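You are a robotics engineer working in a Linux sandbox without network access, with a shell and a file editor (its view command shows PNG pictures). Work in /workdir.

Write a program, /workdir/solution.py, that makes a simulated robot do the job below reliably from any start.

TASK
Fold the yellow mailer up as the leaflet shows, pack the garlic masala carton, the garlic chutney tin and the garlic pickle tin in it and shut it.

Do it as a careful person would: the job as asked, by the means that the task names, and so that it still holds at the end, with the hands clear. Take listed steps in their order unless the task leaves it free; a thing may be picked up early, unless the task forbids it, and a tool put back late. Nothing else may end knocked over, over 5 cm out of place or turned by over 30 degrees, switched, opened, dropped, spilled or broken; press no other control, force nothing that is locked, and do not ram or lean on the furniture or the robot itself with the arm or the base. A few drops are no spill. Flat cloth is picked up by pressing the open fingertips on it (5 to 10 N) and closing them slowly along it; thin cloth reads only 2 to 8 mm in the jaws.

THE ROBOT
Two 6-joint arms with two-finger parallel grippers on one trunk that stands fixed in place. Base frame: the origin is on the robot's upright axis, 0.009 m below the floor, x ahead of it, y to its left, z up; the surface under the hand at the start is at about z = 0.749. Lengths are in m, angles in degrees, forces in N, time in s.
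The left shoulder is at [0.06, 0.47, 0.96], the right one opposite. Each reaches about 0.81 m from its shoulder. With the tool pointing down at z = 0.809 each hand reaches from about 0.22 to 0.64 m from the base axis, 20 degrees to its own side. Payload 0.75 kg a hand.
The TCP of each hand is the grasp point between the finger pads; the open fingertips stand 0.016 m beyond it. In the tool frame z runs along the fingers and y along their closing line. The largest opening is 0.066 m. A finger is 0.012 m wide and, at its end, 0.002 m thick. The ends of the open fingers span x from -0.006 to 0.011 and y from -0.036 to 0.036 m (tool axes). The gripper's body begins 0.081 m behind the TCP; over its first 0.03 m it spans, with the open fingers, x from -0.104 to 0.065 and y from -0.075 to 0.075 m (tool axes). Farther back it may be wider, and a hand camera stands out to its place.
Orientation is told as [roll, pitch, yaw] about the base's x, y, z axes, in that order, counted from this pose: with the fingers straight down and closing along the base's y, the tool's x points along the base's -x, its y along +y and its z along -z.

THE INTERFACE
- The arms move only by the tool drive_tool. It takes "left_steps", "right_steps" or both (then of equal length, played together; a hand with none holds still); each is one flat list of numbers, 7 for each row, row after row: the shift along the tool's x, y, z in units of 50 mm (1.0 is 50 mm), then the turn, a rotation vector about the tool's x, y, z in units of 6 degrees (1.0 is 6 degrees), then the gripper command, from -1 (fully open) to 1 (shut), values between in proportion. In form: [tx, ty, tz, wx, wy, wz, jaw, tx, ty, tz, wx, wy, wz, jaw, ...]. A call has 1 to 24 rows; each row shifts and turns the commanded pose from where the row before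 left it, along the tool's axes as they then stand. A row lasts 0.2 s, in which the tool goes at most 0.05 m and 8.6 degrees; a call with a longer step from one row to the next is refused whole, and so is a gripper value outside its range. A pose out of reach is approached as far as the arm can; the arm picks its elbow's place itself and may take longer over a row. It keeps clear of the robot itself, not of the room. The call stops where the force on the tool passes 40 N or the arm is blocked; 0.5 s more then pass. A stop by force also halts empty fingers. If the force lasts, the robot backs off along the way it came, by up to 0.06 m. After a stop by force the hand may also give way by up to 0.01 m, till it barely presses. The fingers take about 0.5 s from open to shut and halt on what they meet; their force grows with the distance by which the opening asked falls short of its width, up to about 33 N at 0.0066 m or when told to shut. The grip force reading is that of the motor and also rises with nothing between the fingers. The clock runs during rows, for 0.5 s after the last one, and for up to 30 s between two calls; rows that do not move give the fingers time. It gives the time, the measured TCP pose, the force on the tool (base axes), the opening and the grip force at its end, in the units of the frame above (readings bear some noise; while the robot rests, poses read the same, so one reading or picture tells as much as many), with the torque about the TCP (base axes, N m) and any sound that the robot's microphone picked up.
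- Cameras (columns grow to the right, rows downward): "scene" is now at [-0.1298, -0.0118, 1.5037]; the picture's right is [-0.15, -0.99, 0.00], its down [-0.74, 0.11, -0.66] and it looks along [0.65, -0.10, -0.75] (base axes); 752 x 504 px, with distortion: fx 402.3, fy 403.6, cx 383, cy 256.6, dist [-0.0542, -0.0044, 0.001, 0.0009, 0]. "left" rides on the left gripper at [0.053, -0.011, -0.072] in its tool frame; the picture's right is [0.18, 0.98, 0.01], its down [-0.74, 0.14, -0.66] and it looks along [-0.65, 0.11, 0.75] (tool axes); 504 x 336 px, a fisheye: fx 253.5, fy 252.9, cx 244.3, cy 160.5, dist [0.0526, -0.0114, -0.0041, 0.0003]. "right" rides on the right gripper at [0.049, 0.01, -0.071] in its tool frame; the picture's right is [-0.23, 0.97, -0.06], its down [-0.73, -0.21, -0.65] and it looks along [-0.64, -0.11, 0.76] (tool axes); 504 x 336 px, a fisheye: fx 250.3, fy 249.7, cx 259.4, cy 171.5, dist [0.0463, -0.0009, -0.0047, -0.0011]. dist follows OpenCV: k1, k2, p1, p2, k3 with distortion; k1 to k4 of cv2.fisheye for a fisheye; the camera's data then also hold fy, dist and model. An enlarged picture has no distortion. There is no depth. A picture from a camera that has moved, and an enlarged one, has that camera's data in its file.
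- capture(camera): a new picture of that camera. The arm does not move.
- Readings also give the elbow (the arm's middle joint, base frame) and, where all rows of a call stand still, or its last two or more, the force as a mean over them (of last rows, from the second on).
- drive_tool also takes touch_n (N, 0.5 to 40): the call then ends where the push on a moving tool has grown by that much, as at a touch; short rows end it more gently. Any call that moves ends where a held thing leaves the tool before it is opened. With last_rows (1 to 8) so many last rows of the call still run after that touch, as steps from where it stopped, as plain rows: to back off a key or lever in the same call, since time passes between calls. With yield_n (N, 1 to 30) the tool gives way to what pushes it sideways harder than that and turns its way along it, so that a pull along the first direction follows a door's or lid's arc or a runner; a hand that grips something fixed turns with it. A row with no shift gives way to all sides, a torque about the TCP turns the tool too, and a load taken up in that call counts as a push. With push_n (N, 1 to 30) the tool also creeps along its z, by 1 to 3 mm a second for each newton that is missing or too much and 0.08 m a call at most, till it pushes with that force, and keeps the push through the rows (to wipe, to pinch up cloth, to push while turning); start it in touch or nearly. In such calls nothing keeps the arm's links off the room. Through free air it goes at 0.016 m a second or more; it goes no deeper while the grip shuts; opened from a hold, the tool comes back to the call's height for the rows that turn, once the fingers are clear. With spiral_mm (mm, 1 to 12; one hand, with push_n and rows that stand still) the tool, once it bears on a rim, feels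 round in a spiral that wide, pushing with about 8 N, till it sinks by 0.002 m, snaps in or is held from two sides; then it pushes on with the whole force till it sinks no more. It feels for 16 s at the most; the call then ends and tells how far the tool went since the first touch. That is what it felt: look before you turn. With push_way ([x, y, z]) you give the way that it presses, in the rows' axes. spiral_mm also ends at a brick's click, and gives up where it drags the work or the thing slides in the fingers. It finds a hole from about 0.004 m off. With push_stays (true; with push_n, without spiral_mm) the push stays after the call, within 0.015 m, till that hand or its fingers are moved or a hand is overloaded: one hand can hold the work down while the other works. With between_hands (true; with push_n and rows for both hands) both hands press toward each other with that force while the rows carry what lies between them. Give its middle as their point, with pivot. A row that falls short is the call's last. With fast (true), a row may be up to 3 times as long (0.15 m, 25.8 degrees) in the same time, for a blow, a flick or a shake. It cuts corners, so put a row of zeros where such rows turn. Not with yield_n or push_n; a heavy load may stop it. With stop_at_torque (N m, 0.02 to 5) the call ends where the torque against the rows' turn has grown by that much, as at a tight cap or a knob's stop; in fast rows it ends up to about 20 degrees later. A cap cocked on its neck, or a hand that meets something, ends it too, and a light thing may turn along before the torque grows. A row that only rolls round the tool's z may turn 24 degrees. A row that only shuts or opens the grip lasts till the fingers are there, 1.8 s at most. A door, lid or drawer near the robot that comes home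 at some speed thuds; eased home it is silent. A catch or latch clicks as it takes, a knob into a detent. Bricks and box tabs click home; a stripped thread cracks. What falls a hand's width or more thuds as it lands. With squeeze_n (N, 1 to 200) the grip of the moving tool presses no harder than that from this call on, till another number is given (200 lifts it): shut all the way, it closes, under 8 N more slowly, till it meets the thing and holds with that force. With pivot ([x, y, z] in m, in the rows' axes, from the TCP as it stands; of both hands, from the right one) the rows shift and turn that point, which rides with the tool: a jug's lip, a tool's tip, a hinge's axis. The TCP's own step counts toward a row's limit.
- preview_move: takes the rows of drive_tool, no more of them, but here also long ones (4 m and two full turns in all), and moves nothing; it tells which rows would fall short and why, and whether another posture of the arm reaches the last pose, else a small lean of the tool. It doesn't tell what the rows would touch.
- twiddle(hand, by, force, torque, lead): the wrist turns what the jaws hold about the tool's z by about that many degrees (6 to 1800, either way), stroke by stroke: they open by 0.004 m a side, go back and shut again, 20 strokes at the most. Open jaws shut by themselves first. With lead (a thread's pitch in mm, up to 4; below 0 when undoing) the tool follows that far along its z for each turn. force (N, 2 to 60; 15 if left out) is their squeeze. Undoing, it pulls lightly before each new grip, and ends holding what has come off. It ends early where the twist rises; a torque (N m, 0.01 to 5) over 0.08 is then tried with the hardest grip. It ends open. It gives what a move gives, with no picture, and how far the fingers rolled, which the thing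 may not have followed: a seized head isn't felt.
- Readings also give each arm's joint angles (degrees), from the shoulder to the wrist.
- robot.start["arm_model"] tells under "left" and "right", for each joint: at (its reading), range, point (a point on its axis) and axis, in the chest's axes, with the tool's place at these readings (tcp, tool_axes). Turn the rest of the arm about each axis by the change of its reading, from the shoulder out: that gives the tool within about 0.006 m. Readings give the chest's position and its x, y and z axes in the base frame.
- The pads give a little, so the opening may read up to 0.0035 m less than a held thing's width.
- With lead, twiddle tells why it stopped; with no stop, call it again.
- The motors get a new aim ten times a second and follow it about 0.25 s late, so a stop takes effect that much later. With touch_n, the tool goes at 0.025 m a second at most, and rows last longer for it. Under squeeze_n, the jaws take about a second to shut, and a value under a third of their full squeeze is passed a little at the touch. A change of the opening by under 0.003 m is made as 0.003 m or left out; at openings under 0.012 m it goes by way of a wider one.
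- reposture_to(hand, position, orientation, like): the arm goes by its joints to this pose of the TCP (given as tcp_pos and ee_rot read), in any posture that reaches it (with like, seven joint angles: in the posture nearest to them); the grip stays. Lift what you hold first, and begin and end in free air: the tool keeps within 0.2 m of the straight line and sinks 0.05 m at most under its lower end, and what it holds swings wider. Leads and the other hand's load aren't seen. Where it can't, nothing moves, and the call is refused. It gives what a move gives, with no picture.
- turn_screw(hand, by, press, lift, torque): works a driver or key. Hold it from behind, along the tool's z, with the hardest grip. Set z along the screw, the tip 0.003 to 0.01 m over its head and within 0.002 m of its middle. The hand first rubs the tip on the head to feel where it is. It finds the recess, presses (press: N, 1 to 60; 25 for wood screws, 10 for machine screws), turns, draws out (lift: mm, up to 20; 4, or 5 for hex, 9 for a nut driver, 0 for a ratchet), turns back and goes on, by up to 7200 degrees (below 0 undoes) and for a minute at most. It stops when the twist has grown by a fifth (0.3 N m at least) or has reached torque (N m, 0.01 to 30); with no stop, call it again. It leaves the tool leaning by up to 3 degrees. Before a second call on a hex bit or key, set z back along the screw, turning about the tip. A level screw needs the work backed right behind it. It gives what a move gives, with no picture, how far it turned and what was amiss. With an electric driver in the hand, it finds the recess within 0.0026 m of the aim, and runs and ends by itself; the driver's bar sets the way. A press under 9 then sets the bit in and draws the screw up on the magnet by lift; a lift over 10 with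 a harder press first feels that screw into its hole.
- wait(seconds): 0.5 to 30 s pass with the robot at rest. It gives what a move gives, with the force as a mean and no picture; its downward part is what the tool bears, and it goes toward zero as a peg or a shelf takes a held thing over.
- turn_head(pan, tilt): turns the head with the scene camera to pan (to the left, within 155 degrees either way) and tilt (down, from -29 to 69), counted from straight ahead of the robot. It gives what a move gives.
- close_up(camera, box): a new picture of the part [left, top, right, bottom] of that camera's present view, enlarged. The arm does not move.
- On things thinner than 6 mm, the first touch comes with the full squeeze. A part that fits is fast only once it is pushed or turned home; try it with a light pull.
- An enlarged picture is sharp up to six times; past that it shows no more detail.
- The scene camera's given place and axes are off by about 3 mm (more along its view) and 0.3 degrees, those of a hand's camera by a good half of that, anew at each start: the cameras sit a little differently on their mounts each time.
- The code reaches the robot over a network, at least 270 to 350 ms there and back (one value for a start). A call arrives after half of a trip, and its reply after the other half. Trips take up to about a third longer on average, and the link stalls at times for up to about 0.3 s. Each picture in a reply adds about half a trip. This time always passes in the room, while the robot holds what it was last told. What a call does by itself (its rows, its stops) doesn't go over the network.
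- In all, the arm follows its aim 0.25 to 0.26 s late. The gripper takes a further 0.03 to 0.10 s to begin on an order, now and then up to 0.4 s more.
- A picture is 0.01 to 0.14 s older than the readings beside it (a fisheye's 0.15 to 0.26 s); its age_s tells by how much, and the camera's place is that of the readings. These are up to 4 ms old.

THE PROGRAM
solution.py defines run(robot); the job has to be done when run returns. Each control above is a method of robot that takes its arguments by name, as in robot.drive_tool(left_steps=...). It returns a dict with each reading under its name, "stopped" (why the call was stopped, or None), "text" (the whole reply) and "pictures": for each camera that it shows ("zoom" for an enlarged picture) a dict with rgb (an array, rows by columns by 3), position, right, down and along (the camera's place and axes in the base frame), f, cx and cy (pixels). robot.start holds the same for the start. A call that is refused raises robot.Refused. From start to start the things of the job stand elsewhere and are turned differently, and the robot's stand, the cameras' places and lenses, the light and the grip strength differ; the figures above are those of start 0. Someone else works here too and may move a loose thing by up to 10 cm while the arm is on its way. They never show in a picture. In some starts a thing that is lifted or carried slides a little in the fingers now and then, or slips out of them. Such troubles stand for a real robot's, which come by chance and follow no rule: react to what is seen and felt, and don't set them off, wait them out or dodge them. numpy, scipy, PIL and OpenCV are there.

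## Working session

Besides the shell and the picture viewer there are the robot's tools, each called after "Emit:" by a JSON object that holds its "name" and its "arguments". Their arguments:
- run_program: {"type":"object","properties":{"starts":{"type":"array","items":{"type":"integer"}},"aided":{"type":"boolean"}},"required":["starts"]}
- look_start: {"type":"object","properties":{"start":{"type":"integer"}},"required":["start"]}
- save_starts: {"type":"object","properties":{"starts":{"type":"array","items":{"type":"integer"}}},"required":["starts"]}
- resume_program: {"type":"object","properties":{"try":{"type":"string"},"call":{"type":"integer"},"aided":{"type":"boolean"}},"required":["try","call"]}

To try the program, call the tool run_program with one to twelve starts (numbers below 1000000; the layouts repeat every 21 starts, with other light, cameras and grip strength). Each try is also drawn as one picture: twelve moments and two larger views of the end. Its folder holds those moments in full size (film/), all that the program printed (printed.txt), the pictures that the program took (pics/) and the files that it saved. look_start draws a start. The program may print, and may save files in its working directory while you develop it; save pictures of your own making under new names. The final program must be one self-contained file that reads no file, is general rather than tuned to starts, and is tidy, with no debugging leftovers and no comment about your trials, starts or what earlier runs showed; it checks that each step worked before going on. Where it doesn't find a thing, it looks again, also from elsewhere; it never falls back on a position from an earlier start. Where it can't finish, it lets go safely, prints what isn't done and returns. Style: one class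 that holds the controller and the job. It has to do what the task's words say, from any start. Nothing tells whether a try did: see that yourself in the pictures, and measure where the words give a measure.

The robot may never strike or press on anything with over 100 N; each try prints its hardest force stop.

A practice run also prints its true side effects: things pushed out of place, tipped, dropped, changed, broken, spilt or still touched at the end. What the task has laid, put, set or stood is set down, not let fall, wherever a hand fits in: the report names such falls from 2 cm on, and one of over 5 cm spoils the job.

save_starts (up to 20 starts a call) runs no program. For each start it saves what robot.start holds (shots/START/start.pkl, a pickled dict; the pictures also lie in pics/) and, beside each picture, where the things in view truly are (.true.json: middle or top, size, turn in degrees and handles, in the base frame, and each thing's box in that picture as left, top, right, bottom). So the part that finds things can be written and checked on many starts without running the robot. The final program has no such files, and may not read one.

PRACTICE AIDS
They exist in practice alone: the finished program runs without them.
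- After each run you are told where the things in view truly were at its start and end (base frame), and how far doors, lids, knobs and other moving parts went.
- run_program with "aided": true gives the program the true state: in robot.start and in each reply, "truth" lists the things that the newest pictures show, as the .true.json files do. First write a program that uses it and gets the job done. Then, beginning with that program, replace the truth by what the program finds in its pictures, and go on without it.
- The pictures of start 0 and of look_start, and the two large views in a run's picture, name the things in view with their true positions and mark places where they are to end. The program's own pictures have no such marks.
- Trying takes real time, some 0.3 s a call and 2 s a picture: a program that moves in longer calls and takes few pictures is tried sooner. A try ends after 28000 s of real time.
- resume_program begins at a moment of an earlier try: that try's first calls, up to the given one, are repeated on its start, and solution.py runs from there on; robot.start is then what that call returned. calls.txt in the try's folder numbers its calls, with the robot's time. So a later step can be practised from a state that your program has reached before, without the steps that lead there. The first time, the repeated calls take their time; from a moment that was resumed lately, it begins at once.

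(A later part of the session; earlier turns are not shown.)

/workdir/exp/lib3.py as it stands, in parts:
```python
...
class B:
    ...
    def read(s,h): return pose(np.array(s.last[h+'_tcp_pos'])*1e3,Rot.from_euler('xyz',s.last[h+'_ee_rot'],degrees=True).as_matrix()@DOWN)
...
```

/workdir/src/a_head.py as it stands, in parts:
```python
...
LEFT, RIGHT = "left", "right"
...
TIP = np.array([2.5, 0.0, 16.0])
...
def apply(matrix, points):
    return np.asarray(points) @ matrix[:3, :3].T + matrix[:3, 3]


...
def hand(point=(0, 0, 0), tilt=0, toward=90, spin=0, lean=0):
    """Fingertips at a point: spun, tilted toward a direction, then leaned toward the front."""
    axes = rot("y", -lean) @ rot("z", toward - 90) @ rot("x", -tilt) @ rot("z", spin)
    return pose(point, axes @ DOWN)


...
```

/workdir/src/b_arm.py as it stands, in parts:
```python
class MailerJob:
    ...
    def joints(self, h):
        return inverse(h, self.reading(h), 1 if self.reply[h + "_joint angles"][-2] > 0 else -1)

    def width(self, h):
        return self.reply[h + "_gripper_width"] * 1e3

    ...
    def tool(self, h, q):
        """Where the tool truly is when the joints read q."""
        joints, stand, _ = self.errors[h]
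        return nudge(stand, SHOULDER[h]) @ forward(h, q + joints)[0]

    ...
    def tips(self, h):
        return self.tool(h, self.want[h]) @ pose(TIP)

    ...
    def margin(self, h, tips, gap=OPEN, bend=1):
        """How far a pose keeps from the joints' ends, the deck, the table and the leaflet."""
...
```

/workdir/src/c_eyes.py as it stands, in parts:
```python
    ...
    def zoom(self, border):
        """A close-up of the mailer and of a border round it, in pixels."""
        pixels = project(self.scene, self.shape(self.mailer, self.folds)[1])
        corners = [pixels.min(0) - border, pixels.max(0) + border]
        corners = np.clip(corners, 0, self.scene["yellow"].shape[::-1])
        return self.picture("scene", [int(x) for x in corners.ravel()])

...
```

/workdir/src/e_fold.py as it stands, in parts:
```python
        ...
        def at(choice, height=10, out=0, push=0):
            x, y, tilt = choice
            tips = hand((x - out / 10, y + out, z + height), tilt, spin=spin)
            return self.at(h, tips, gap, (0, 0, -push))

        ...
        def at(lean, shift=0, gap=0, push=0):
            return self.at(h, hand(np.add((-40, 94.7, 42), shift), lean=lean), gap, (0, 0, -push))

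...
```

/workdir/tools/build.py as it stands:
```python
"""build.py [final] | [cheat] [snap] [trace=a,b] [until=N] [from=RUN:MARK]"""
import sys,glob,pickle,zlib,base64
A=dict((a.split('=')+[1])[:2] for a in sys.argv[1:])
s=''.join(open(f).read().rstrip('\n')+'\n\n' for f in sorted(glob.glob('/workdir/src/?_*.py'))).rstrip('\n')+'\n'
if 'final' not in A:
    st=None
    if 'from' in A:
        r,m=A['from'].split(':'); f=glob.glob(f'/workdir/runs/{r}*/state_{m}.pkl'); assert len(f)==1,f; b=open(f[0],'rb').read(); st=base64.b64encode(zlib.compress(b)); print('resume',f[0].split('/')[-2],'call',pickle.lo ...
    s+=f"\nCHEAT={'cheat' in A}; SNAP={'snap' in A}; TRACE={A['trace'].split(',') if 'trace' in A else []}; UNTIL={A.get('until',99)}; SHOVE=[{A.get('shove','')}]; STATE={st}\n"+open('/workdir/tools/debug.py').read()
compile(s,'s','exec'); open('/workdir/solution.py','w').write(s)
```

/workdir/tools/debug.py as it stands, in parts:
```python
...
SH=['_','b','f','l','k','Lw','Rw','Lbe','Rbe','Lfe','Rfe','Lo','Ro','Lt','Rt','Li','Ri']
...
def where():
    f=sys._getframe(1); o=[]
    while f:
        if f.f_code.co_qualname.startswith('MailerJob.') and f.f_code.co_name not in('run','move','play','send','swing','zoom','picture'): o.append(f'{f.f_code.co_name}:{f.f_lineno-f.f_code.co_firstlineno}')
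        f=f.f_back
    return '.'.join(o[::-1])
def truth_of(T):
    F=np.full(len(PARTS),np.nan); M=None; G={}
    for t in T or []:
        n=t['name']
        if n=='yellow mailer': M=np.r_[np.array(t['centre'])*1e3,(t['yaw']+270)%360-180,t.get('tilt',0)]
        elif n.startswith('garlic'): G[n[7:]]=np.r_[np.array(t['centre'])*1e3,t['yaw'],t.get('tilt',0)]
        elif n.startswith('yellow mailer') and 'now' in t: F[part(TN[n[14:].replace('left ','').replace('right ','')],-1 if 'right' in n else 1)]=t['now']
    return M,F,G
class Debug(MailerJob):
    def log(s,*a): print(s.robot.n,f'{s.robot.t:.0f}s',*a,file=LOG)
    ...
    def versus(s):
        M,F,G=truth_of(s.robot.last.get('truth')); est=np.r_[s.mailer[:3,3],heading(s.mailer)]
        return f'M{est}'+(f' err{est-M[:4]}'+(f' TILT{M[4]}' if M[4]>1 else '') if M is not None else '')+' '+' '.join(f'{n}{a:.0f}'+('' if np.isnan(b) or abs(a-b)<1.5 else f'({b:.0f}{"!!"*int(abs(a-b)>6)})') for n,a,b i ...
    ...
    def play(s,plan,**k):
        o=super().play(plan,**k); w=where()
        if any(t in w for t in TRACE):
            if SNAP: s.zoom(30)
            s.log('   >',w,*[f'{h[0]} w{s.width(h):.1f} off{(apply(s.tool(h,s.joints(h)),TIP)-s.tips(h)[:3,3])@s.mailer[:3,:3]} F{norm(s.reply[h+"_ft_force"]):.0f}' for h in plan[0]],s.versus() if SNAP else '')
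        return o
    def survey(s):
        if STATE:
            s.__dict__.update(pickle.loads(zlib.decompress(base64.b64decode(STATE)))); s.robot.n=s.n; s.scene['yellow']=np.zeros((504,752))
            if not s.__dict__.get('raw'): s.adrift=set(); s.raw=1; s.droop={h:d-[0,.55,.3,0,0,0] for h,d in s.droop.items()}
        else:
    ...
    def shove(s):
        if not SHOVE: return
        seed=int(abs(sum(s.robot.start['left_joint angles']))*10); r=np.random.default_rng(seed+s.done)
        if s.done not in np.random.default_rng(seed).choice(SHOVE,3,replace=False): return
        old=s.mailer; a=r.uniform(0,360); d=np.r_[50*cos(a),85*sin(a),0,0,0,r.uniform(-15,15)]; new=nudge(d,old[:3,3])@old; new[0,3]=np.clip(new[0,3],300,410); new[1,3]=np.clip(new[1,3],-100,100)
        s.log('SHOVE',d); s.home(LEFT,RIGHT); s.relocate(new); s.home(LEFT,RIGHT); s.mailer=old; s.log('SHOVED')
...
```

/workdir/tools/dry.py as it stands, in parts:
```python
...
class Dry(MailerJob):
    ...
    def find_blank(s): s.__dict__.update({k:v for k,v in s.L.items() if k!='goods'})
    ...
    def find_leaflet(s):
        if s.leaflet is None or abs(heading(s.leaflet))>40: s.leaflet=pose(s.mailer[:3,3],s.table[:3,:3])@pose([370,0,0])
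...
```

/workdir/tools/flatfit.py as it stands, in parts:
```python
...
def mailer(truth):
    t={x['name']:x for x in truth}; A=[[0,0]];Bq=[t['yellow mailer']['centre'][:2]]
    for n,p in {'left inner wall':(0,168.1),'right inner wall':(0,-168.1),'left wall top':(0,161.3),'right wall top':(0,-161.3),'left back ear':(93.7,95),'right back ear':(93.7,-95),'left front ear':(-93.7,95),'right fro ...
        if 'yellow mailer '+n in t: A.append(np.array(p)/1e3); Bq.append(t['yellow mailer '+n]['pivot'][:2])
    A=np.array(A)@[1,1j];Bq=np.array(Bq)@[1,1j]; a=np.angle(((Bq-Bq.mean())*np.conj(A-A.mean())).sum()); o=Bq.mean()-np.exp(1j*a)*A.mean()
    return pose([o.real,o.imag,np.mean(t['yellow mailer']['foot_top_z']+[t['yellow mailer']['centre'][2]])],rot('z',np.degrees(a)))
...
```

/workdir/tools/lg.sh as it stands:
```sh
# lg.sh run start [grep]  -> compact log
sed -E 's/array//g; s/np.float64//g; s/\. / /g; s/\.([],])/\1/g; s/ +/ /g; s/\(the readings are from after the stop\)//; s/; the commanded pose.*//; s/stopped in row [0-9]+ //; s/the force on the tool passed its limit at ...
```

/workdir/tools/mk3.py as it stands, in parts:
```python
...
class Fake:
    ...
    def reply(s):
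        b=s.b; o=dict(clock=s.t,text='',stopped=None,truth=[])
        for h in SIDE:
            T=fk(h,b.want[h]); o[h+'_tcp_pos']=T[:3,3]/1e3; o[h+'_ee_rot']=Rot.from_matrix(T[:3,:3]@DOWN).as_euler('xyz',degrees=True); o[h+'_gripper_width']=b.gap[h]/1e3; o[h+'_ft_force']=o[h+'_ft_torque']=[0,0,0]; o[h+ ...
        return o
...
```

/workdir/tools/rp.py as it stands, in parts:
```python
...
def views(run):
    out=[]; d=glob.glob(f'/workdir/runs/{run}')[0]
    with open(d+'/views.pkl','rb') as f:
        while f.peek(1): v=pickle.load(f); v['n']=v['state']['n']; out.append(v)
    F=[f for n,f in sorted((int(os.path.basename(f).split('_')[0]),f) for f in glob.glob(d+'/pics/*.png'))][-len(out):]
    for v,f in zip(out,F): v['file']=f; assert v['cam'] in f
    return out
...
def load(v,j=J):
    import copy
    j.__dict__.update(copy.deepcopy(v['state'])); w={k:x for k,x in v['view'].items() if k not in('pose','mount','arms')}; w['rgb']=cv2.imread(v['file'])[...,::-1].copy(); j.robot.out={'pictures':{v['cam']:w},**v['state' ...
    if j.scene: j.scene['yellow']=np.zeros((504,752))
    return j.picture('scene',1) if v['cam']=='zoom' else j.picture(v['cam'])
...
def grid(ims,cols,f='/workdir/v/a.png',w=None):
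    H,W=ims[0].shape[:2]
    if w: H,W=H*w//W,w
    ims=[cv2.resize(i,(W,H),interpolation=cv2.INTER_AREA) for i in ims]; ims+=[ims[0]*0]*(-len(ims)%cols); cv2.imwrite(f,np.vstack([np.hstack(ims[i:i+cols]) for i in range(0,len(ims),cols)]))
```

```bash
cd /workdir && for s in 45 46 47 48 49 50 51 52; do echo "== $s"; W=130 bash tools/lg.sh 069 $s '!! [a-z]|FAILED|REFUSED|pinch .* False|Trace|SHOVE |Error|False met|STEP' | grep -v 'click, click\|held thing' | grep -v 'STEP' | sed -E 's/ b[0-9(]+.*//; s/ err\[.*//' | awk '!/FAILED/ || f++<1' | head -24; done
```

```text
== 45
177 364s SHOVE [-30.1 -67.8 0 0 0 0.7]
193 389s look fold_ears:1.hold:15 False met0.89 M[311.6 -67.4 741 -0.3]
374 861s SHOVE [-38.2 54.9 0 0 0 -10.6]
394 898s look crease_side:5.hold:15 False met0.81 M[303 47.9 741 -8.9]
488 1132s SHOVE [30.2 67.7 0 0 0 0.1]
514 1172s look pack:7.stow:10 False met0.69 M[360.6 70.5 741 -0.3]
606 1343s look fold_wing:1.relocate:17 False met0.68 M[351 -6.1 741 -1.9]
678 !! fold_flap:6.release:2 (right hand):  40 N 
691 1563s look take_stock:7 False met0.68 M[341.8 -8.3 741 13.5]
728 1640s look shut_lid:23 False met0.57 M[402.5 14.6 741 17.4]
== 46
6 7s look survey:3.find_blank:8 False met1.00 M[303.4 138 731.8 11.3]
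382 884s SHOVE [2.4 84.9 0 0 0 4.4]
400 920s look roll_side:4.grab_wall:10 False met0.85 M[333.7 91.6 732.1 6.5]
535 1206s SHOVE [19 78.6 0 0 0 -13.6]
553 1238s look fold_wing:1.relocate:7.grab_wall:10 False met0.76 M[360.8 83.4 732.1 -12.6]
605 1359s SHOVE [39.8 51.4 0 0 0 -3.7]
612 1374s LOOK FAILED relocate:7.grab_wall:10 met0.05 M[349.4 -1 732.1 14.2]
623 !! fold_flap:1.grab_wall:9.go:11 None thud, thud
== 47
6 7s look survey:3.find_blank:8 False met1.00 M[315.5 -99.3 733.1 -17.9]
120 228s look raise_wall:30 False met0.95 M[410.2 71.8 733.1 -26.3]
291 682s SHOVE [48.7 -19.2 0 0 0 -11.5]
307 707s look roll_side:7 False met0.90 M[384 -15.2 733.1 -10.3]
340 786s SHOVE [-0.7 -85 0 0 0 -14.8]
353 807s look relocate:17 False met0.83 M[347.9 -76.4 733.1 -26.4]
361 !! relocate:16.release:2 None None left hand out of reach, approached as far as the arm can: row 1 (row 1: the arm is stretche
366 824s look relocate:17 False met0.88 M[351.1 -80.6 733.1 -23.8]
379 842s look relocate:17 False met0.86 M[357.7 -81.6 733.1 -25.1]
385 856s pinch left wing False 0.0
391 861s look crease_side:5.hold:12.relocate:17 False met0.83 M[357.7 -81.6 733.1 -25.1]
648 1441s SHOVE [10.7 83 0 0 0 9.3]
655 1452s LOOK FAILED relocate:7.grab_wall:10 met0.01 M[362.7 2.5 733.1 15.1]
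666 !! fold_flap:1.grab_wall:9.go:11 None thud, thud, thud, thud
== 48
6 7s look survey:3.find_blank:8 False met1.00 M[341.7 84.2 734.5 7.7]
129 244s look raise_wall:30 False met0.97 M[387.5 -67.4 734.5 18.9]
289 690s SHOVE [43.1 -43.2 0 0 0 -2.2]
306 722s look roll_side:7 False met0.93 M[361.4 -30.2 734.5 -5.4]
518 1199s SHOVE [-13.3 81.9 0 0 0 -10.4]
537 1240s look fold_wing:1.relocate:7.grab_wall:10 False met0.78 M[322.3 76.6 734.5 -10.1]
622 1451s SHOVE [46.1 32.9 0 0 0 13.7]
629 1462s LOOK FAILED relocate:7.grab_wall:10 met0.01 M[360.3 3.8 734.5 16.6]
640 !! fold_flap:1.grab_wall:9.go:11 None thud, thud
== 49
266 619s SHOVE [11.4 82.8 0 0 0 4.2]
282 646s look crease_side:5.hold:15 False met0.91 M[345.4 80.4 746.5 3.7]
446 1057s SHOVE [-46.7 30.3 0 0 0 12 ]
474 1107s look pack:7.stow:10 False met0.79 M[296.8 41 746.5 12.4]
556 1272s SHOVE [-40.2 50.6 0 0 0 -5.5]
574 1306s look fold_wing:1.relocate:7.grab_wall:10 False met0.73 M[301 46.5 746.5 -6.2]
682 1585s look shut_lid:23 False met0.58 M[344.9 -6.2 746.5 15 ]
== 50
258 623s SHOVE [22.8 75.6 0 0 0 -10.5]
275 652s look crease_side:5.hold:15 False met0.95 M[358.2 78.3 736.7 -8.5]
401 967s SHOVE [-6.5 -84.3 0 0 0 4.6]
419 1002s look roll_side:4.grab_wall:10 False met0.82 M[334.5 -74.3 736.7 8.5]
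458 1094s SHOVE [-48.1 -23.4 0 0 0 -10.8]
468 !! relocate:9 None None right hand out of reach, approached as far as the arm can: row 9 (row 9: the arm would meet the robot'
469 !! relocate:9 None None right hand out of reach, approached as far as the arm can: row 1 (row 1: the arm would meet the robot'
470 !! relocate:9 None None right hand out of reach, approached as far as the arm can: row 1 (row 1: the arm would meet the robot'
471 !! relocate:9 None None right hand out of reach, approached as far as the arm can: row 1 (row 1: the arm would meet the robot'
481 1132s look pack:2.relocate:7.grab_wall:10 False met0.73 M[307.9 -94.5 736.7 0.5]
663 1548s look shut_lid:23 False met0.69 M[344.4 -9.9 736.7 15.2]
== 51
333 772s SHOVE [-16.9 -80 0 0 0 -8.7]
353 809s look crease_side:5.hold:15 False met0.82 M[316.9 -76.1 746.3 -8.4]
442 1017s SHOVE [-13.2 -82 0 0 0 7.3]
470 1065s look pack:7.stow:10 False met0.78 M[321.9 -87.3 746.3 8.6]
621 1388s SHOVE [-27.9 -70.5 0 0 0 4.3]
629 1400s LOOK FAILED relocate:7.grab_wall:10 met0.00 M[354.7 1.7 746.3 13.8]
640 !! fold_wing:2.grab_wall:9.go:11 None thud, thud
== 52
330 760s SHOVE [45.6 34.8 0 0 0 -3.9]
347 792s look roll_side:7 False met0.90 M[382.1 34.6 735.8 -3.6]
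381 876s SHOVE [-43.7 -41.4 0 0 0 9.5]
400 910s look crease_side:5.hold:12.relocate:7.grab_wall:10 False met0.82 M[330.9 -4 735.8 8.2]
552 1242s SHOVE [-50 3.1 0 0 0 -9 ]
571 1282s look fold_wing:1.relocate:7.grab_wall:10 False met0.71 M[301.6 -0.4 735.8 -7.8]
679 1551s look shut_lid:23 False met0.63 M[303.4 -67.8 735.8 17.8]
691 1582s LOOK FAILED shut_lid:23 met0.23 M[303.4 -67.8 735.8 17.8]
714 1617s look shut_lid:6.grab_wall:10 False met0.46 M[263.4 -31.8 735.8 17.9]
721 !! shut_lid:6.grab_wall:11 None None left hand out of reach, approached as far as the arm can: row 3 (row 3: the arm would mee
722 !! shut_lid:6.grab_wall:11 None None left hand out of reach, approached as far as the arm can: row 1 (row 1: the arm would mee
723 !! shut_lid:6.grab_wall:11 None None left hand out of reach, approached as far as the arm can: row 1 (row 1: the arm would mee
724 !! shut_lid:6.grab_wall:11 None None left hand out of reach, approached as far as the arm can: row 1 (row 1: the arm would mee
725 !! shut_lid:6.grab_wall:12 None None left hand out of reach, approached as far as the arm can: row 1 (row 1: the arm would mee
726 !! shut_lid:6.grab_wall:12 None None left hand out of reach, approached as far as the arm can: row 1 (row 1: the arm would mee
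727 !! shut_lid:6.grab_wall:12 None None left hand out of reach, approached as far as the arm can: row 1 (row 1: the arm would mee
728 !! shut_lid:6.grab_wall:12 None None left hand out of reach, approached as far as the arm can: row 1 (row 1: the arm would mee
729 !! shut_lid:6.grab_wall:13 None None left hand out of reach, approached as far as the arm can: row 1 (row 1: the arm would mee
730 !! shut_lid:6.grab_wall:13 None None left hand out of reach, approached as far as the arm can: row 1 (row 1: the arm would mee
731 !! shut_lid:6.grab_wall:13 None None left hand out of reach, approached as far as the arm can: row 1 (row 1: the arm would mee
732 !! shut_lid:6.grab_wall:13 None None left hand out of reach, approached as far as the arm can: row 1 (row 1: the arm would mee
743 !! shut_lid:6.grab_wall:11 None None left hand out of reach, approached as far as the arm can: row 2 (row 2: the arm would mee
744 !! shut_lid:6.grab_wall:11 None None left hand out of reach, approached as far as the arm can: row 1 (row 1: the arm would mee
745 !! shut_lid:6.grab_wall:11 None None left hand out of reach, approached as far as the arm can: row 1 (row 1: the arm would mee
```

```bash
cd /workdir && export OMP_NUM_THREADS=1; for s in 45 49 52 50; do echo "== $s"; W=190 bash tools/lg.sh 069 $s | sed -n '/STEP folding the right wing/,$p' | sed -E 's/ Lbe.*//' | grep -v 'out of reach\|MARK' | head -34 | tail -n +5; done
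```

```text
== 45
646 1444s look fold_wing:2.grab_wall:10 True met0.71 M[353.6 1.4 741 14.5] err[-5.4 -1.6 0 0.5] b90 f91 k-9 Lw88
651 1451s look fold_wing:2.grab_wall:7 True met0.74 M[354.9 1.7 741 14.6] err[-4.1 -1.3 0 0.6] b91 f90 l-3(-1) k-9 Lw88
657 1468s pinch right wing True 1.7
665 1500s look fold_wing:8 True met0.78 M[352.8 1.6 741 14.6] err[-4.2 -0.4 0 0.6] b91(90) f90 l-3(-1) k-15 Lw88 Rw88
665 1500s STEP folding the tuck flap
666 1500s look fold_flap:1.grab_wall:7 True met0.76 M[351.7 1.5 741 14.6] err[-5.3 -0.5 0 0.6] b91 f91(89) l-3(-1) k-14 Lw88 Rw88
672 1516s pinch right flap True 1.7
678 !! fold_flap:6.release:2 (right hand):  40 N 
683 1550s ANCHOR let_go:13.home:3 right [0 -0 -0 -0 0 -0] [0 0.2 0.2 -0 -0.4 0.1]
689 1560s ANCHOR let_go:13.home:3 left [0 -0 0 0 0 0] [-0.1 0.5 -0.1 0.1 0 0 ]
691 1563s look take_stock:7 False met0.68 M[341.8 -8.3 741 13.5] err[-3.2 -1.3 0 0.5] b93 f90 k55 Lw87 Rw88
691 1563s STEP folding the tuck flap
693 1568s look fold_flap:1.grab_wall:10 True met0.70 M[341.8 -8.2 741 13.5] err[-3.2 -1.2 0 0.5] b92(90) f90 k55 Lw88 Rw88
702 1575s look fold_flap:1.grab_wall:7 True met0.53 M[342.1 -8.6 741 14.6] err[-4.9 -0.6 -1 0.6] b90 f91(89) k55(103!!) Lw88 Rw87
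702 1575s STEP shutting the lid
707 1575s look shut_lid:6.grab_wall:7 True met0.53 M[342.2 -8.4 741 14.6] err[-4.8 -0.4 -1 0.6] b90 f91(89) k54(103!!) Lw88 Rw87
728 1640s look shut_lid:23 False met0.57 M[402.5 14.6 741 17.4] err[-4.5 -1.4 0 0.4] b91 f90 l38 k88 Lw89 Rw84(88)
739 1670s look shut_lid:23 True met0.47 M[400.7 24.9 741 14.3] err[-5.3 -4.1 0 0.3] b88 f93 l65 k90(51!!) Lw85(88) Rw78(88!!)
750 1697s look shut_lid:23 True met0.52 M[400.2 25.2 741 13.7] err[-5.8 -4.8 0 0.7] b88 f93 l94 k90(51!!) Lw85(88) Rw78(88!!)
755 1710s ANCHOR let_go:13.home:3 right [-0 0 0 -0 0 0] [-0.1 -0.3 -0.2 -0.1 -0 0.1]
== 49
626 1426s look fold_wing:2.grab_wall:10 True met0.64 M[357.5 0.6 746.5 14 ] err[-5.5 -2.4 1.5 0 ] b90 f91(89) k-11 Lw87
631 1433s look fold_wing:2.grab_wall:7 True met0.76 M[358 1.3 746.5 13.9] err[-5 -1.7 1.5 -0.1] b90 f91 k-10 Lw87
637 1450s pinch right wing True 1.7
645 1483s look fold_wing:8 True met0.78 M[358.2 1.9 746.5 14.5] err[-5.8 -1.1 1.5 -0.5] b90 f91 k-13 Lw87 Rw89
645 1483s STEP folding the tuck flap
646 1483s look fold_flap:1.grab_wall:7 True met0.75 M[359 2.3 746.5 14.4] err[-5 -0.7 1.5 -0.6] b90 f90 k-14 Lw87 Rw89
652 1500s pinch right flap True 1.7
660 1526s look fold_flap:7 True met0.69 M[361.5 4.3 746.5 16.4] err[-4.5 -0.7 1.5 0.4] b92(89) f90 k54 Lw87 Rw90
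660 1526s STEP shutting the lid
661 1526s look shut_lid:6.grab_wall:7 True met0.68 M[361.5 4.1 746.5 16.4] err[-4.5 -0.9 1.5 0.4] b92(89) f90 k54 Lw87 Rw90
682 1585s look shut_lid:23 False met0.58 M[344.9 -6.2 746.5 15 ] err[-4.1 -2.2 1.5 -0 ] b90 f89 l94 k90(103!!) Lw87(88) Rw90
687 1599s ANCHOR let_go:13.home:3 right [-0 -0 0 0 -0 0] [-0.1 -0.4 0 -0.1 -0 0.1]
== 52
622 1391s look fold_wing:2.grab_wall:10 True met0.69 M[358.1 2.1 735.8 13.8] err[-3.9 -4.9 2.8 -0.2] b91 f89 l-3 k-6 Lw86
627 1398s look fold_wing:2.grab_wall:7 True met0.73 M[357.5 4.4 735.8 13.9] err[-3.5 -4.6 2.8 -0.1] b91 f89 l-3(-1) k-5 Lw86
633 1415s pinch right wing True 2.2
641 1448s look fold_wing:8 True met0.73 M[356.7 5.2 735.8 14.2] err[-3.3 -3.8 2.8 0.2] b91 f90 l-3 k-10 Lw85 Rw86
641 1448s STEP folding the tuck flap
642 1448s look fold_flap:1.grab_wall:7 True met0.72 M[356.7 5.2 735.8 14.3] err[-3.3 -3.8 2.8 0.3] b91(90) f90 l-3 k-10 Lw84(86) Rw86
648 1464s pinch right flap True 1.9
656 1489s look fold_flap:7 True met0.71 M[359.1 7.4 735.8 16.4] err[-3.9 -4.6 2.8 0.4] b93(90) f89 k52 Lw83(86) Rw87
656 1489s STEP shutting the lid
657 1489s look shut_lid:6.grab_wall:7 True met0.70 M[359.1 7.4 735.8 16.4] err[-3.9 -4.6 2.8 0.4] b92(90) f89 k52 Lw83(86) Rw87
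671 !! shut_lid:20.leave:4 (right hand): the held thing left the tool
679 1551s look shut_lid:23 False met0.63 M[303.4 -67.8 735.8 17.8] err[-2.6 -5.8 2.8 -0.2] b88(90) f89 l24(20) k95 Lw86 Rw88(67!!)
682 !! shut_lid:18 (right hand): the held thing left the tool
691 1582s LOOK FAILED shut_lid:23 met0.23 M[303.4 -67.8 735.8 17.8] err[34.4 -70.8 2.8 -2.2] b88(90) f89 l90(26!!) k90(92) Lw86 Rw88
696 1596s ANCHOR let_go:13.home:3 right [0 0 0 0 -0 -0] [-0.1 -0.7 0.2 -0.2 -0.1 0.1]
702 1605s ANCHOR let_go:13.home:3 left [0 0 0 -0 -0 0] [-0.3 -0.4 0.2 -0.2 0.2 -0 ]
708 1608s LOOK FAILED take_stock:7 met0.24 M[303.4 -67.8 735.8 17.8] err[34.4 -70.8 2.8 -2.2] b88 f89 l90(26!!) k90(92) Lw86 Rw88
708 1608s STEP shutting the lid
714 1617s look shut_lid:6.grab_wall:10 False met0.46 M[263.4 -31.8 735.8 17.9] err[-0.6 -5.8 2.8 -0.1] b92 f88(90) l91(42!!) k90(92) Lw86(88) Rw88
720 1622s look shut_lid:6.grab_wall:10 True met0.48 M[268 -34 735.8 17.8] err[4 -7 2.8 -0.2] b89(91) f85(90) l93(28!!) k90(92) Lw86 Rw88
742 1648s look shut_lid:6.grab_wall:10 True met0.53 M[269.1 -43.2 735.8 18.6] err[-2.9 -4.2 2.8 0.6] b83(90!!) f89 l95(28!!) k90(93) Lw86 Rw88
764 1673s look shut_lid:6.grab_wall:10 True met0.51 M[272.7 -48.1 735.8 18.4] err[-2.3 -5.1 2.8 0.4] b80(90!!) f89 l97(27!!) k90(93) Lw86 Rw88
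783 1696s look shut_lid:6.grab_wall:10 False met0.50 M[287.2 -66.1 735.8 20.4] err[-2.8 -5.1 2.8 0.4] b77(90!!) f89 l98(26!!) k90(94) Lw86 Rw88
789 1700s look shut_lid:6.grab_wall:10 True met0.53 M[287.2 -66.1 735.8 20.5] err[-2.8 -5.1 2.8 0.5] b77(90!!) f89 l100(26!!) k90(94) Lw86 Rw88
807 1728s ANCHOR let_go:13.home:3 left [0 -0 0 -0 -0 0] [-0.3 0.1 -0.3 -0.1 0.1 -0.1]
813 1732s look take_stock:7 True met0.48 M[290.1 -66 735.8 19.8] err[-2.9 -5 2.8 -0.2] b80(90!!) f89 l100(21!!) k90(77!!) Lw86 Rw88
813 1732s STEP shutting the lid
819 1739s LOOK FAILED shut_lid:6.grab_wall:10 met0.41 M[290.1 -66 735.8 19.8] err[-2.9 -5 2.8 -0.2] b80(90!!) f89 l100(21!!) k90(77!!) Lw86 Rw88
829 1754s look take_stock:7 True met0.49 M[290.2 -66 735.8 19.8] err[-2.8 -5 2.8 -0.2] b81(90!!) f89 l100(21!!) k90(77!!) Lw86 Rw88
829 1754s STEP shutting the lid
== 50
608 1390s look fold_wing:2.grab_wall:10 True met0.79 M[357.2 0.4 736.7 14.2] err[-3.8 0.4 3.7 0.2] b90 f90 k-5 Lw85
613 1397s look fold_wing:2.grab_wall:7 True met0.85 M[357.8 0.8 736.7 14.2] err[-3.2 0.8 3.7 0.2] b91 f89 k-5 Lw84(85)
619 1414s pinch right wing True 2.0
627 1446s look fold_wing:8 True met0.77 M[357.1 1 736.7 14.2] err[-2.9 1 3.7 0.2] b91 f90 k-11 Lw83(85) Rw86
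627 1446s STEP folding the tuck flap
628 1446s look fold_flap:1.grab_wall:7 True met0.78 M[357.1 1.1 736.7 14.2] err[-2.9 1.1 3.7 0.2] b91(90) f90 l-3 k-11 Lw81(85) Rw86
634 1462s pinch right flap True 2.0
642 1488s look fold_flap:7 True met0.81 M[358.3 3.4 736.7 15.7] err[-3.7 2.4 3.7 -0.3] b92(90) f89 k51 Lw81(85) Rw86
642 1488s STEP shutting the lid
643 1488s look shut_lid:6.grab_wall:7 True met0.81 M[358.5 3.5 736.7 15.7] err[-3.5 2.5 3.7 -0.3] b92(90) f89 k51 Lw80(85) Rw86
650 !! shut_lid:13.free_wall:2 (right hand): the held thing left the tool
663 1548s look shut_lid:23 False met0.69 M[344.4 -9.9 736.7 15.2] err[-1.6 -3.9 3.7 0.2] b90 f89 l108(91!!) k90 Lw80(89!!) Rw86(89)
668 1559s ANCHOR let_go:13.home:3 right [0 0 0 0 -0 -0] [0.4 -0.1 0.4 -0.1 -0.1 0.1]
674 1569s ANCHOR let_go:13.home:3 left [0 -0 0 -0 -0 0] [-0.2 -0.2 0.1 -0 0.1 0 ]
```

```bash
cd /workdir && export OMP_NUM_THREADS=1 && cat tools/rp.py; for r in runs/06[018]_start*; do echo -n "${r:5} "; grep 'look shut_lid:2[0-9]' $r/log.txt | sed -E 's/.*(met[0-9.]+).*\] /\1 /; s/ Lbe.*//' | tr '\n' ';'; echo; done; cat > /tmp/gw.py <<'E'
import sys; sys.argv=['x','[]','card']
exec(open('tools/dry.py').read())
d=Dry(3); d.find_blank(); d.find_leaflet()
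for r in ('069_start45','069_start49','069_start52','069_start50','068_start24','068_start37','068_start38','068_start39'):
  st=pickle.load(open(f'runs/{r}/state_14.pkl','rb')); d.__dict__.update(st)
  print(r,d.mailer[:3,3],[round(d.margin(LEFT,d.at(LEFT,hand((-40,94.7,42),lean=lean))[0],0)) for lean in range(30,9,-4)],'used',np.degrees(np.arccos(-d.tips(LEFT)[2,2])).round())
E
python /tmp/gw.py
```

```text
"""replay helpers"""
import sys,pickle,glob,os,re
exec(compile(''.join(open(f).read() for f in sorted(glob.glob('/workdir/src/?_*.py'))),'job','exec'))
_d=open('/workdir/tools/debug.py').read(); exec(_d[_d.index('TN='):_d.index('LOG=')]); exec(_d[_d.index('def truth_of'):_d.index('class Debug')])
np.set_printoptions(precision=1,suppress=True,linewidth=200)
def views(run):
    out=[]; d=glob.glob(f'/workdir/runs/{run}')[0]
    with open(d+'/views.pkl','rb') as f:
        while f.peek(1): v=pickle.load(f); v['n']=v['state']['n']; out.append(v)
    F=[f for n,f in sorted((int(os.path.basename(f).split('_')[0]),f) for f in glob.glob(d+'/pics/*.png'))][-len(out):]
    for v,f in zip(out,F): v['file']=f; assert v['cam'] in f
    return out
class Fake:
    start=pickle.load(open('/workdir/shots/0/start.pkl','rb'))
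    def capture(s,camera): return s.out
    def close_up(s,camera,box): return s.out
J=MailerJob(Fake())
def load(v,j=J):
    import copy
    j.__dict__.update(copy.deepcopy(v['state'])); w={k:x for k,x in v['view'].items() if k not in('pose','mount','arms')}; w['rgb']=cv2.imread(v['file'])[...,::-1].copy(); j.robot.out={'pictures':{v['cam']:w},**v['state']['reply']}
    if j.scene: j.scene['yellow']=np.zeros((504,752))
    return j.picture('scene',1) if v['cam']=='zoom' else j.picture(v['cam'])
def draw(view,place,folds,k=1,j=J):
    im=cv2.resize(view['rgb'][...,::-1],None,fx=k,fy=k)
    for p in j.outline(view,place,folds)[1]: cv2.circle(im,tuple(np.int32((p+.5)*k)),1,(0,0,255),-1)
    return im
def grid(ims,cols,f='/workdir/v/a.png',w=None):
    H,W=ims[0].shape[:2]
    if w: H,W=H*w//W,w
    ims=[cv2.resize(i,(W,H),interpolation=cv2.INTER_AREA) for i in ims]; ims+=[ims[0]*0]*(-len(ims)%cols); cv2.imwrite(f,np.vstack([np.hstack(ims[i:i+cols]) for i in range(0,len(ims),cols)]))
060_start21 met0.59 b90 f89 l93(91) k90 Lw88 Rw88;
060_start22 met0.53 b90 f89 l104 k90 Lw87(89) Rw87(89);
060_start23 
060_start27 met0.58 b90 f89 l93 k90 Lw88 Rw88;
060_start28 met0.57 b90 f89 l94(91) k90 Lw87(89) Rw88;
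060_start29 met0.58 b90 f89 l93(91) k90 Lw86(89) Rw88;
060_start30 met0.58 b90 f89 l93(91) k90 Lw87(89) Rw88(89);
060_start31 met0.60 b90 f89 l99 k90 Lw88 Rw87(89);
061_start25 met0.56 b90 f89 l93(91) k90 Lw87(89) Rw88;
061_start26 met0.58 b90 f89 l94(91) k90 Lw87(89) Rw87(89);
061_start32 met0.58 b90 f89 l104(91!!) k90 Lw83(89) Rw86(89);
061_start33 
061_start34 met0.49 b91 f91 l62(91!!) k90 Lw86(89) Rw87(89);met0.57 b90 f89 l104(91!!) k90 Lw86(89) Rw87(89);
061_start35 met0.58 b90 f89 l104 k90 Lw88 Rw88;
061_start36 met0.60 b90 f89 l109(91!!) k90 Lw78(89!!) Rw88;
061_start44 met0.60 b90 f89 l105(91!!) k90 Lw88 Rw87(89);
068_start24 met0.54 b90 f89 l93 k90 Lw86(89) Rw89;
068_start37 met0.44 b88 f91 l66 k90(103!!) Lw88 Rw88;met0.49 b89 f91 l71 k90(104!!) Lw89 Rw88;met0.58 b90 f89 l93(91) k90 Lw89 Rw88;
068_start38 met0.58 b90 f89 l93(91) k90 Lw86(89) Rw89;
068_start39 met0.62 b90 f89 l105(91!!) k90 Lw88 Rw88;
068_start40 met0.59 b90 f89 l93(91) k90 Lw87(89) Rw86(89);
068_start42 met0.59 b90 f89 l118(91!!) k90 Lw79(89!!) Rw88;
068_start43 met0.52 b90 f89 l93 k90 Lw87(89) Rw88;
068_start54 met0.61 b90 f89 l93(90) k90 Lw88 Rw88;
069_start45 [353.   2. 741.] [9, 13, 17, 21, 26, 31] used 26.0
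069_start49 [358.   2. 747.] [14, 18, 22, 27, 32, 37] used 30.0
069_start52 [357.   5. 736.] [13, 17, 21, 26, 30, 36] used 30.0
069_start50 [357.   1. 737.] [14, 17, 22, 26, 31, 34] used 30.0
068_start24 [355.   4. 747.] [12, 15, 20, 24, 29, 34] used 30.0
068_start37 [358.   1. 740.] [15, 19, 23, 27, 32, 37] used 30.0
068_start38 [355.  -0. 734.] [11, 15, 19, 24, 28, 33] used 30.0
068_start39 [358.   1. 741.] [14, 18, 22, 27, 31, 36] used 30.0
```

```bash
cd /workdir && export OMP_NUM_THREADS=1 && cat > /tmp/v.py <<'E'
exec(open('tools/rp.py').read())
ims=[]
for r,k in (('069_start49',0),('068_start37',0),('068_start37',2),('069_start52',0),('069_start45',0),('069_start45',2)):
    v=[v for v in views(r) if re.match(r'shut_lid:2\d',v['where'])]; v=[x for x in v if 'look:11' in x['where'] or 1]; ns=sorted({x['n'] for x in v}); print(r,[(x['n'],x['where'][-7:]) for x in v])
    v=v[0] if k==0 else v[-1]; w=load(v); ims.append(w['rgb'][...,::-1])
grid(ims,3,w=480)
E
python /tmp/v.py
```

```text
069_start49 [(678, 'look:13'), (679, 'look:11'), (680, 'look:13'), (681, 'look:11'), (682, 'look:13')]
068_start37 [(584, 'look:13'), (585, 'look:11'), (586, 'look:13'), (587, 'look:11'), (588, 'look:13'), (595, 'look:13'), (596, 'look:11'), (597, 'look:13'), (598, 'look:11'), (599, 'look:13'), (606, 'look:13'), (607, 'look:11'), (608, 'look:13'), (609, 'look:11'), (610, 'look:13')]
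068_start37 [(584, 'look:13'), (585, 'look:11'), (586, 'look:13'), (587, 'look:11'), (588, 'look:13'), (595, 'look:13'), (596, 'look:11'), (597, 'look:13'), (598, 'look:11'), (599, 'look:13'), (606, 'look:13'), (607, 'look:11'), (608, 'look:13'), (609, 'look:11'), (610, 'look:13')]
069_start52 [(675, 'look:13'), (676, 'look:11'), (677, 'look:13'), (678, 'look:11'), (679, 'look:13'), (687, 'look:13'), (688, 'look:11'), (689, 'look:13'), (690, 'look:11'), (691, 'look:13')]
069_start45 [(724, 'look:13'), (725, 'look:11'), (726, 'look:13'), (727, 'look:11'), (728, 'look:13'), (735, 'look:13'), (736, 'look:11'), (737, 'look:13'), (738, 'look:11'), (739, 'look:13'), (746, 'look:13'), (747, 'look:11'), (748, 'look:13'), (749, 'look:11'), (750, 'look:13')]
069_start45 [(724, 'look:13'), (725, 'look:11'), (726, 'look:13'), (727, 'look:11'), (728, 'look:13'), (735, 'look:13'), (736, 'look:11'), (737, 'look:13'), (738, 'look:11'), (739, 'look:13'), (746, 'look:13'), (747, 'look:11'), (748, 'look:13'), (749, 'look:11'), (750, 'look:13')]
```

View /workdir/v/a.png

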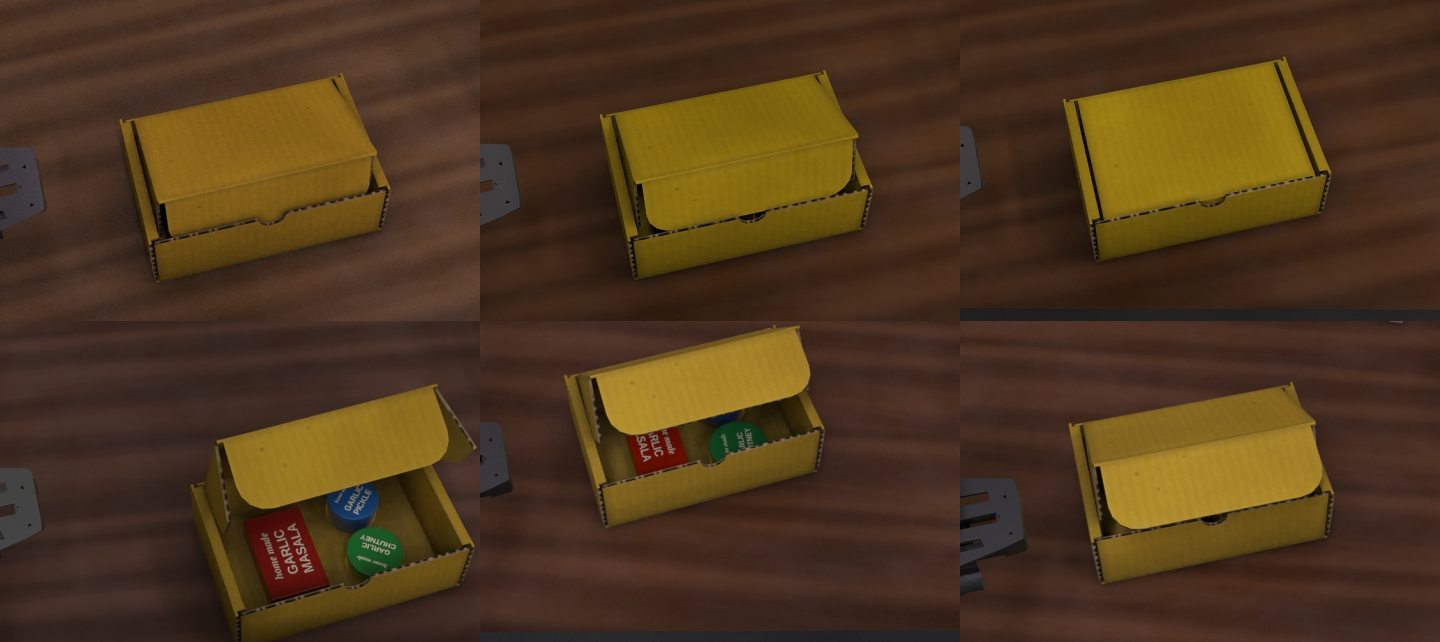

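```bash
cd /workdir && ls runs/069_start49 runs/069_start49/film; sed -n '660,680p' runs/069_start49/calls.txt | cut -c1-260; grep -n 'shut_lid\|free_wall' runs/052_start3*/log.txt | cut -c1-200 | sed -E 's/ Lbe.*//' | head -30
```

```text
runs/069_start49:
calls.txt
film
film.png
log.txt
pics
printed.txt
solution.py
state_0.pkl
state_1.pkl
state_10.pkl
state_11.pkl
state_12.pkl
state_13.pkl
state_14.pkl
state_15.pkl
state_16.pkl
state_2.pkl
state_3.pkl
state_4.pkl
state_5.pkl
state_6.pkl
state_7.pkl
state_8.pkl
state_9.pkl
views.pkl

runs/069_start49/film:
00_0s.png
01_45s.png
02_94s.png
03_176s.png
04_288s.png
05_450s.png
06_637s.png
07_790s.png
08_985s.png
09_1190s.png
10_1340s.png
11_1611s.png
660 1526.4 s close_up
661 1527.5 s close_up
662 1533.5 s drive_tool
663 1536.4 s drive_tool
664 1539.2 s drive_tool
665 1540.3 s drive_tool
666 1546.0 s drive_tool
667 1549.0 s drive_tool
668 1550.8 s drive_tool
669 1552.3 s drive_tool
670 1554.9 s drive_tool
671 1560.6 s drive_tool
672 1566.5 s drive_tool
673 1570.0 s drive_tool
674 1574.2 s drive_tool
675 1576.5 s drive_tool
676 1579.3 s drive_tool
677 1585.2 s wait
678 1585.6 s close_up
679 1586.5 s close_up
680 1587.5 s close_up
58:496 1061s    > fold_wing:1.relocate:12.free_wall:1 l w8.6 off[-5.1 -4.2  2.7] M[362.    0.  739.8   0. ] err[ 8.   5.  -1.2  2. ] b90 f91(89)
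59:498 1064s    > fold_wing:1.relocate:12.free_wall:2 l w30.4 off[-0.3 -0.  -0.3] M[362.    0.  739.8   0. ] err[ 8.   5.  -1.2  2. ] b90 f91(89)
60:500 1067s    > fold_wing:1.relocate:12.free_wall:3 l w30.4 off[-0.7 -0.7  1.5] M[362.    0.  739.8   0. ] err[ 8.   5.  -1.2  2. ] b90 f91(89)
81:540 1146s    > fold_wing:14.free_wall:1 r w8.6 off[4.  2.5 2.7] M[348.6  -3.5 739.8  -1.6] err[-4.4 -0.5 -3.2  0.4] b89 f92(89) k-10 Lw87
82:542 1149s    > fold_wing:14.free_wall:2 r w30.4 off[4. 3. 3.] M[348.6  -3.5 739.8  -1.6] err[-4.4 -0.5 -1.2  0.4] b89 f92(89) k-10 Lw87
83:544 1152s    > fold_wing:14.free_wall:3 r w30.4 off[0.3 1.9 0.1] M[348.6  -3.5 739.8  -1.6] err[-4.4 -0.5 -1.2  0.4] b89 f92 k-10 Lw87
94:560 1170s    > fold_wing:1.relocate:12.free_wall:1 r w8.6 off[-1.9  2.9  3.3] M[362.    0.  739.8  14. ] err[ 3.   1.  -2.2  0. ] b90 f91(89) k-10 Lw87
95:562 1172s    > fold_wing:1.relocate:12.free_wall:2 r w30.4 off[-1.9  2.9  3.3] M[362.    0.  739.8  14. ] err[ 3.   1.  -1.2  0. ] b90 f91(89) k-10 Lw87
96:564 1175s    > fold_wing:1.relocate:12.free_wall:3 r w30.4 off[-0.4 -1.9  1.9] M[362.    0.  739.8  14. ] err[ 3.   1.  -1.2  0. ] b90 f91 k-10 Lw87
133:628 1305s    > shut_lid:7.go:14 r w59.8 off[-2.1 -1.8 -1.8] M[356.9   1.  739.8  16.1] err[-3.1  1.  -1.2  0.1] b93(90) f90 k51 Lw89(87) Rw89
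134:629   !! shut_lid:9 None None clock: 1308.6
135:631 1310s    > shut_lid:9 r w56.7 off[-2.3  0.8 -1.8] M[356.9   1.  739.8  16.1] err[-3.1  1.  -1.2  0.1] b93(90) f90 k51 Lw89(87) Rw89
136:633 1311s    > shut_lid:9 r w56.7 off[ 1.2  2.6 13.7] M[356.9   1.  739.8  16.1] err[-3.1  1.  -1.2  0.1] b93(90) f90 k51 Lw89(87) Rw89
137:636 1321s    > shut_lid:10.cup:1 r w23.4 off[ 5.4 -0.4  7.2] M[356.9   1.  739.8  16.1] err[-3.1  1.  -1.2  0.1] b93(90) f90 k51(141!!) Lw89(87) Rw89
138:638 1324s    > shut_lid:12.free_wall:1 l w8.6 off[ 1.9 -1.4  2.1] M[356.9   1.  739.8  16.1] err[-3.1  1.  -1.2  0.1] b93(90) f90 k51(144!!) Lw89(87) Rw89
139:640 1326s    > shut_lid:12.free_wall:2 l w30.4 off[ 3.9 -1.3  0.7] M[356.9   1.  739.8  16.1] err[-3.1  1.  -1.2  0.1] b93(90) f90 k51(144!!) Lw89(87) Rw89
140:642 1329s    > shut_lid:12.free_wall:3 l w30.4 off[ 0.2 -2.6  2.1] M[356.9   1.  739.8  16.1] err[-3.1  1.  -1.2  0.1] b93(90) f90 k51(144!!) Lw89(87) Rw89
141:645 1340s    > shut_lid:13.cup:1 r w39.8 off[ 7.7 -1.1  2.3] M[356.9   1.  739.8  16.1] err[-2.1  3.  -1.2  0.1] b93(91) f90 l-2(68!!) k51(127!!) Lw89 Rw89
142:647 1344s    > shut_lid:15 r w59.8 off[ 6.6 -1.5  1.7] M[356.9   1.  739.8  16.1] err[ 1.9  4.  -1.2  0.1] b93 f90 l-2(73!!) k51(102!!) Lw89 Rw89
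143:649 1348s    > shut_lid:17 r w59.5 off[ 4.4 -2.8 -1.3] M[356.9   1.  739.8  16.1] err[ 1.9  4.  -1.2  0.1] b93 f90 l-2(91!!) k51(90!!) Lw89 Rw89
144:651 1351s    > shut_lid:19.leave:4 r w59.8 off[2.3 1.4 1.6] M[356.9   1.  739.8  16.1] err[ 2.9  6.  -1.2  0.1] b93 f90 l-2(91!!) k51(90!!) Lw89 Rw89
145:653 1355s    > shut_lid:19.leave:5 r w59.8 off[4.6 1.3 2. ] M[356.9   1.  739.8  16.1] err[ 2.9  6.  -1.2  0.1] b93 f90 k51 Lw89 Rw89
146:655 1361s look shut_lid:22 True met0.61 M[351.7  -6.1 739.8  16.6] err[-2.3 -1.1 -1.2  0.6] b90 f89 l93 k90 Lw89 Rw89
```

```bash
cd /workdir && export OMP_NUM_THREADS=1 && python - <<'E'
s=open('tools/debug.py').read()
s=s.replace("""        o=super().play(plan,**k); w=where()
        if any(t in w for t in TRACE):
            if SNAP: s.zoom(30)
            s.log('   >',w,*[f'{h[0]} w{s.width(h):.1f} off{(apply(s.tool(h,s.joints(h)),TIP)-s.tips(h)[:3,3])@s.mailer[:3,:3]} F{norm(s.reply[h+"_ft_force"]):.0f}' for h in plan[0]],s.versus() if SNAP else '')
        return o
""","""        w=where()
        if not any(t in w for t in TRACE): return super().play(plan,**k)
        n=999 if '.go:' in w or 'home' in w else SPLIT
        for i in range(0,len(plan),n):
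            super().play(plan[i:i+n],**(k if i+n>=len(plan) else {a:b for a,b in k.items() if a not in('still','free')}))
            if SNAP: s.zoom(50)
            M,F,G=truth_of(s.robot.last.get('truth'))
            s.log('   >',w,*[f'{h[0]} w{s.width(h):.1f} off{(apply(s.tool(h,s.joints(h)),TIP)-s.tips(h)[:3,3])@s.mailer[:3,:3]} F{norm(s.reply[h+"_ft_force"]):.0f}' for h in plan[0]],f'TRUE{M} '+' '.join(f'{n}{b:.0f}' for n,b in zip(SH,F) if abs(b)>2.5) if SNAP else '')
""")
s=s.replace("        if not SHOVE: return\n","        if not SHOVE or s.on_wall: return\n")
open('tools/debug.py','w').write(s)
s=open('tools/build.py').read()
s=s.replace("SHOVE=[","SPLIT={A.get('split',999)}; SHOVE=[")
open('tools/build.py','w').write(s)
E
python tools/build.py snap trace=shut_lid split=8 from=069_start49:15
```

```text
resume 069_start49 call 660
```

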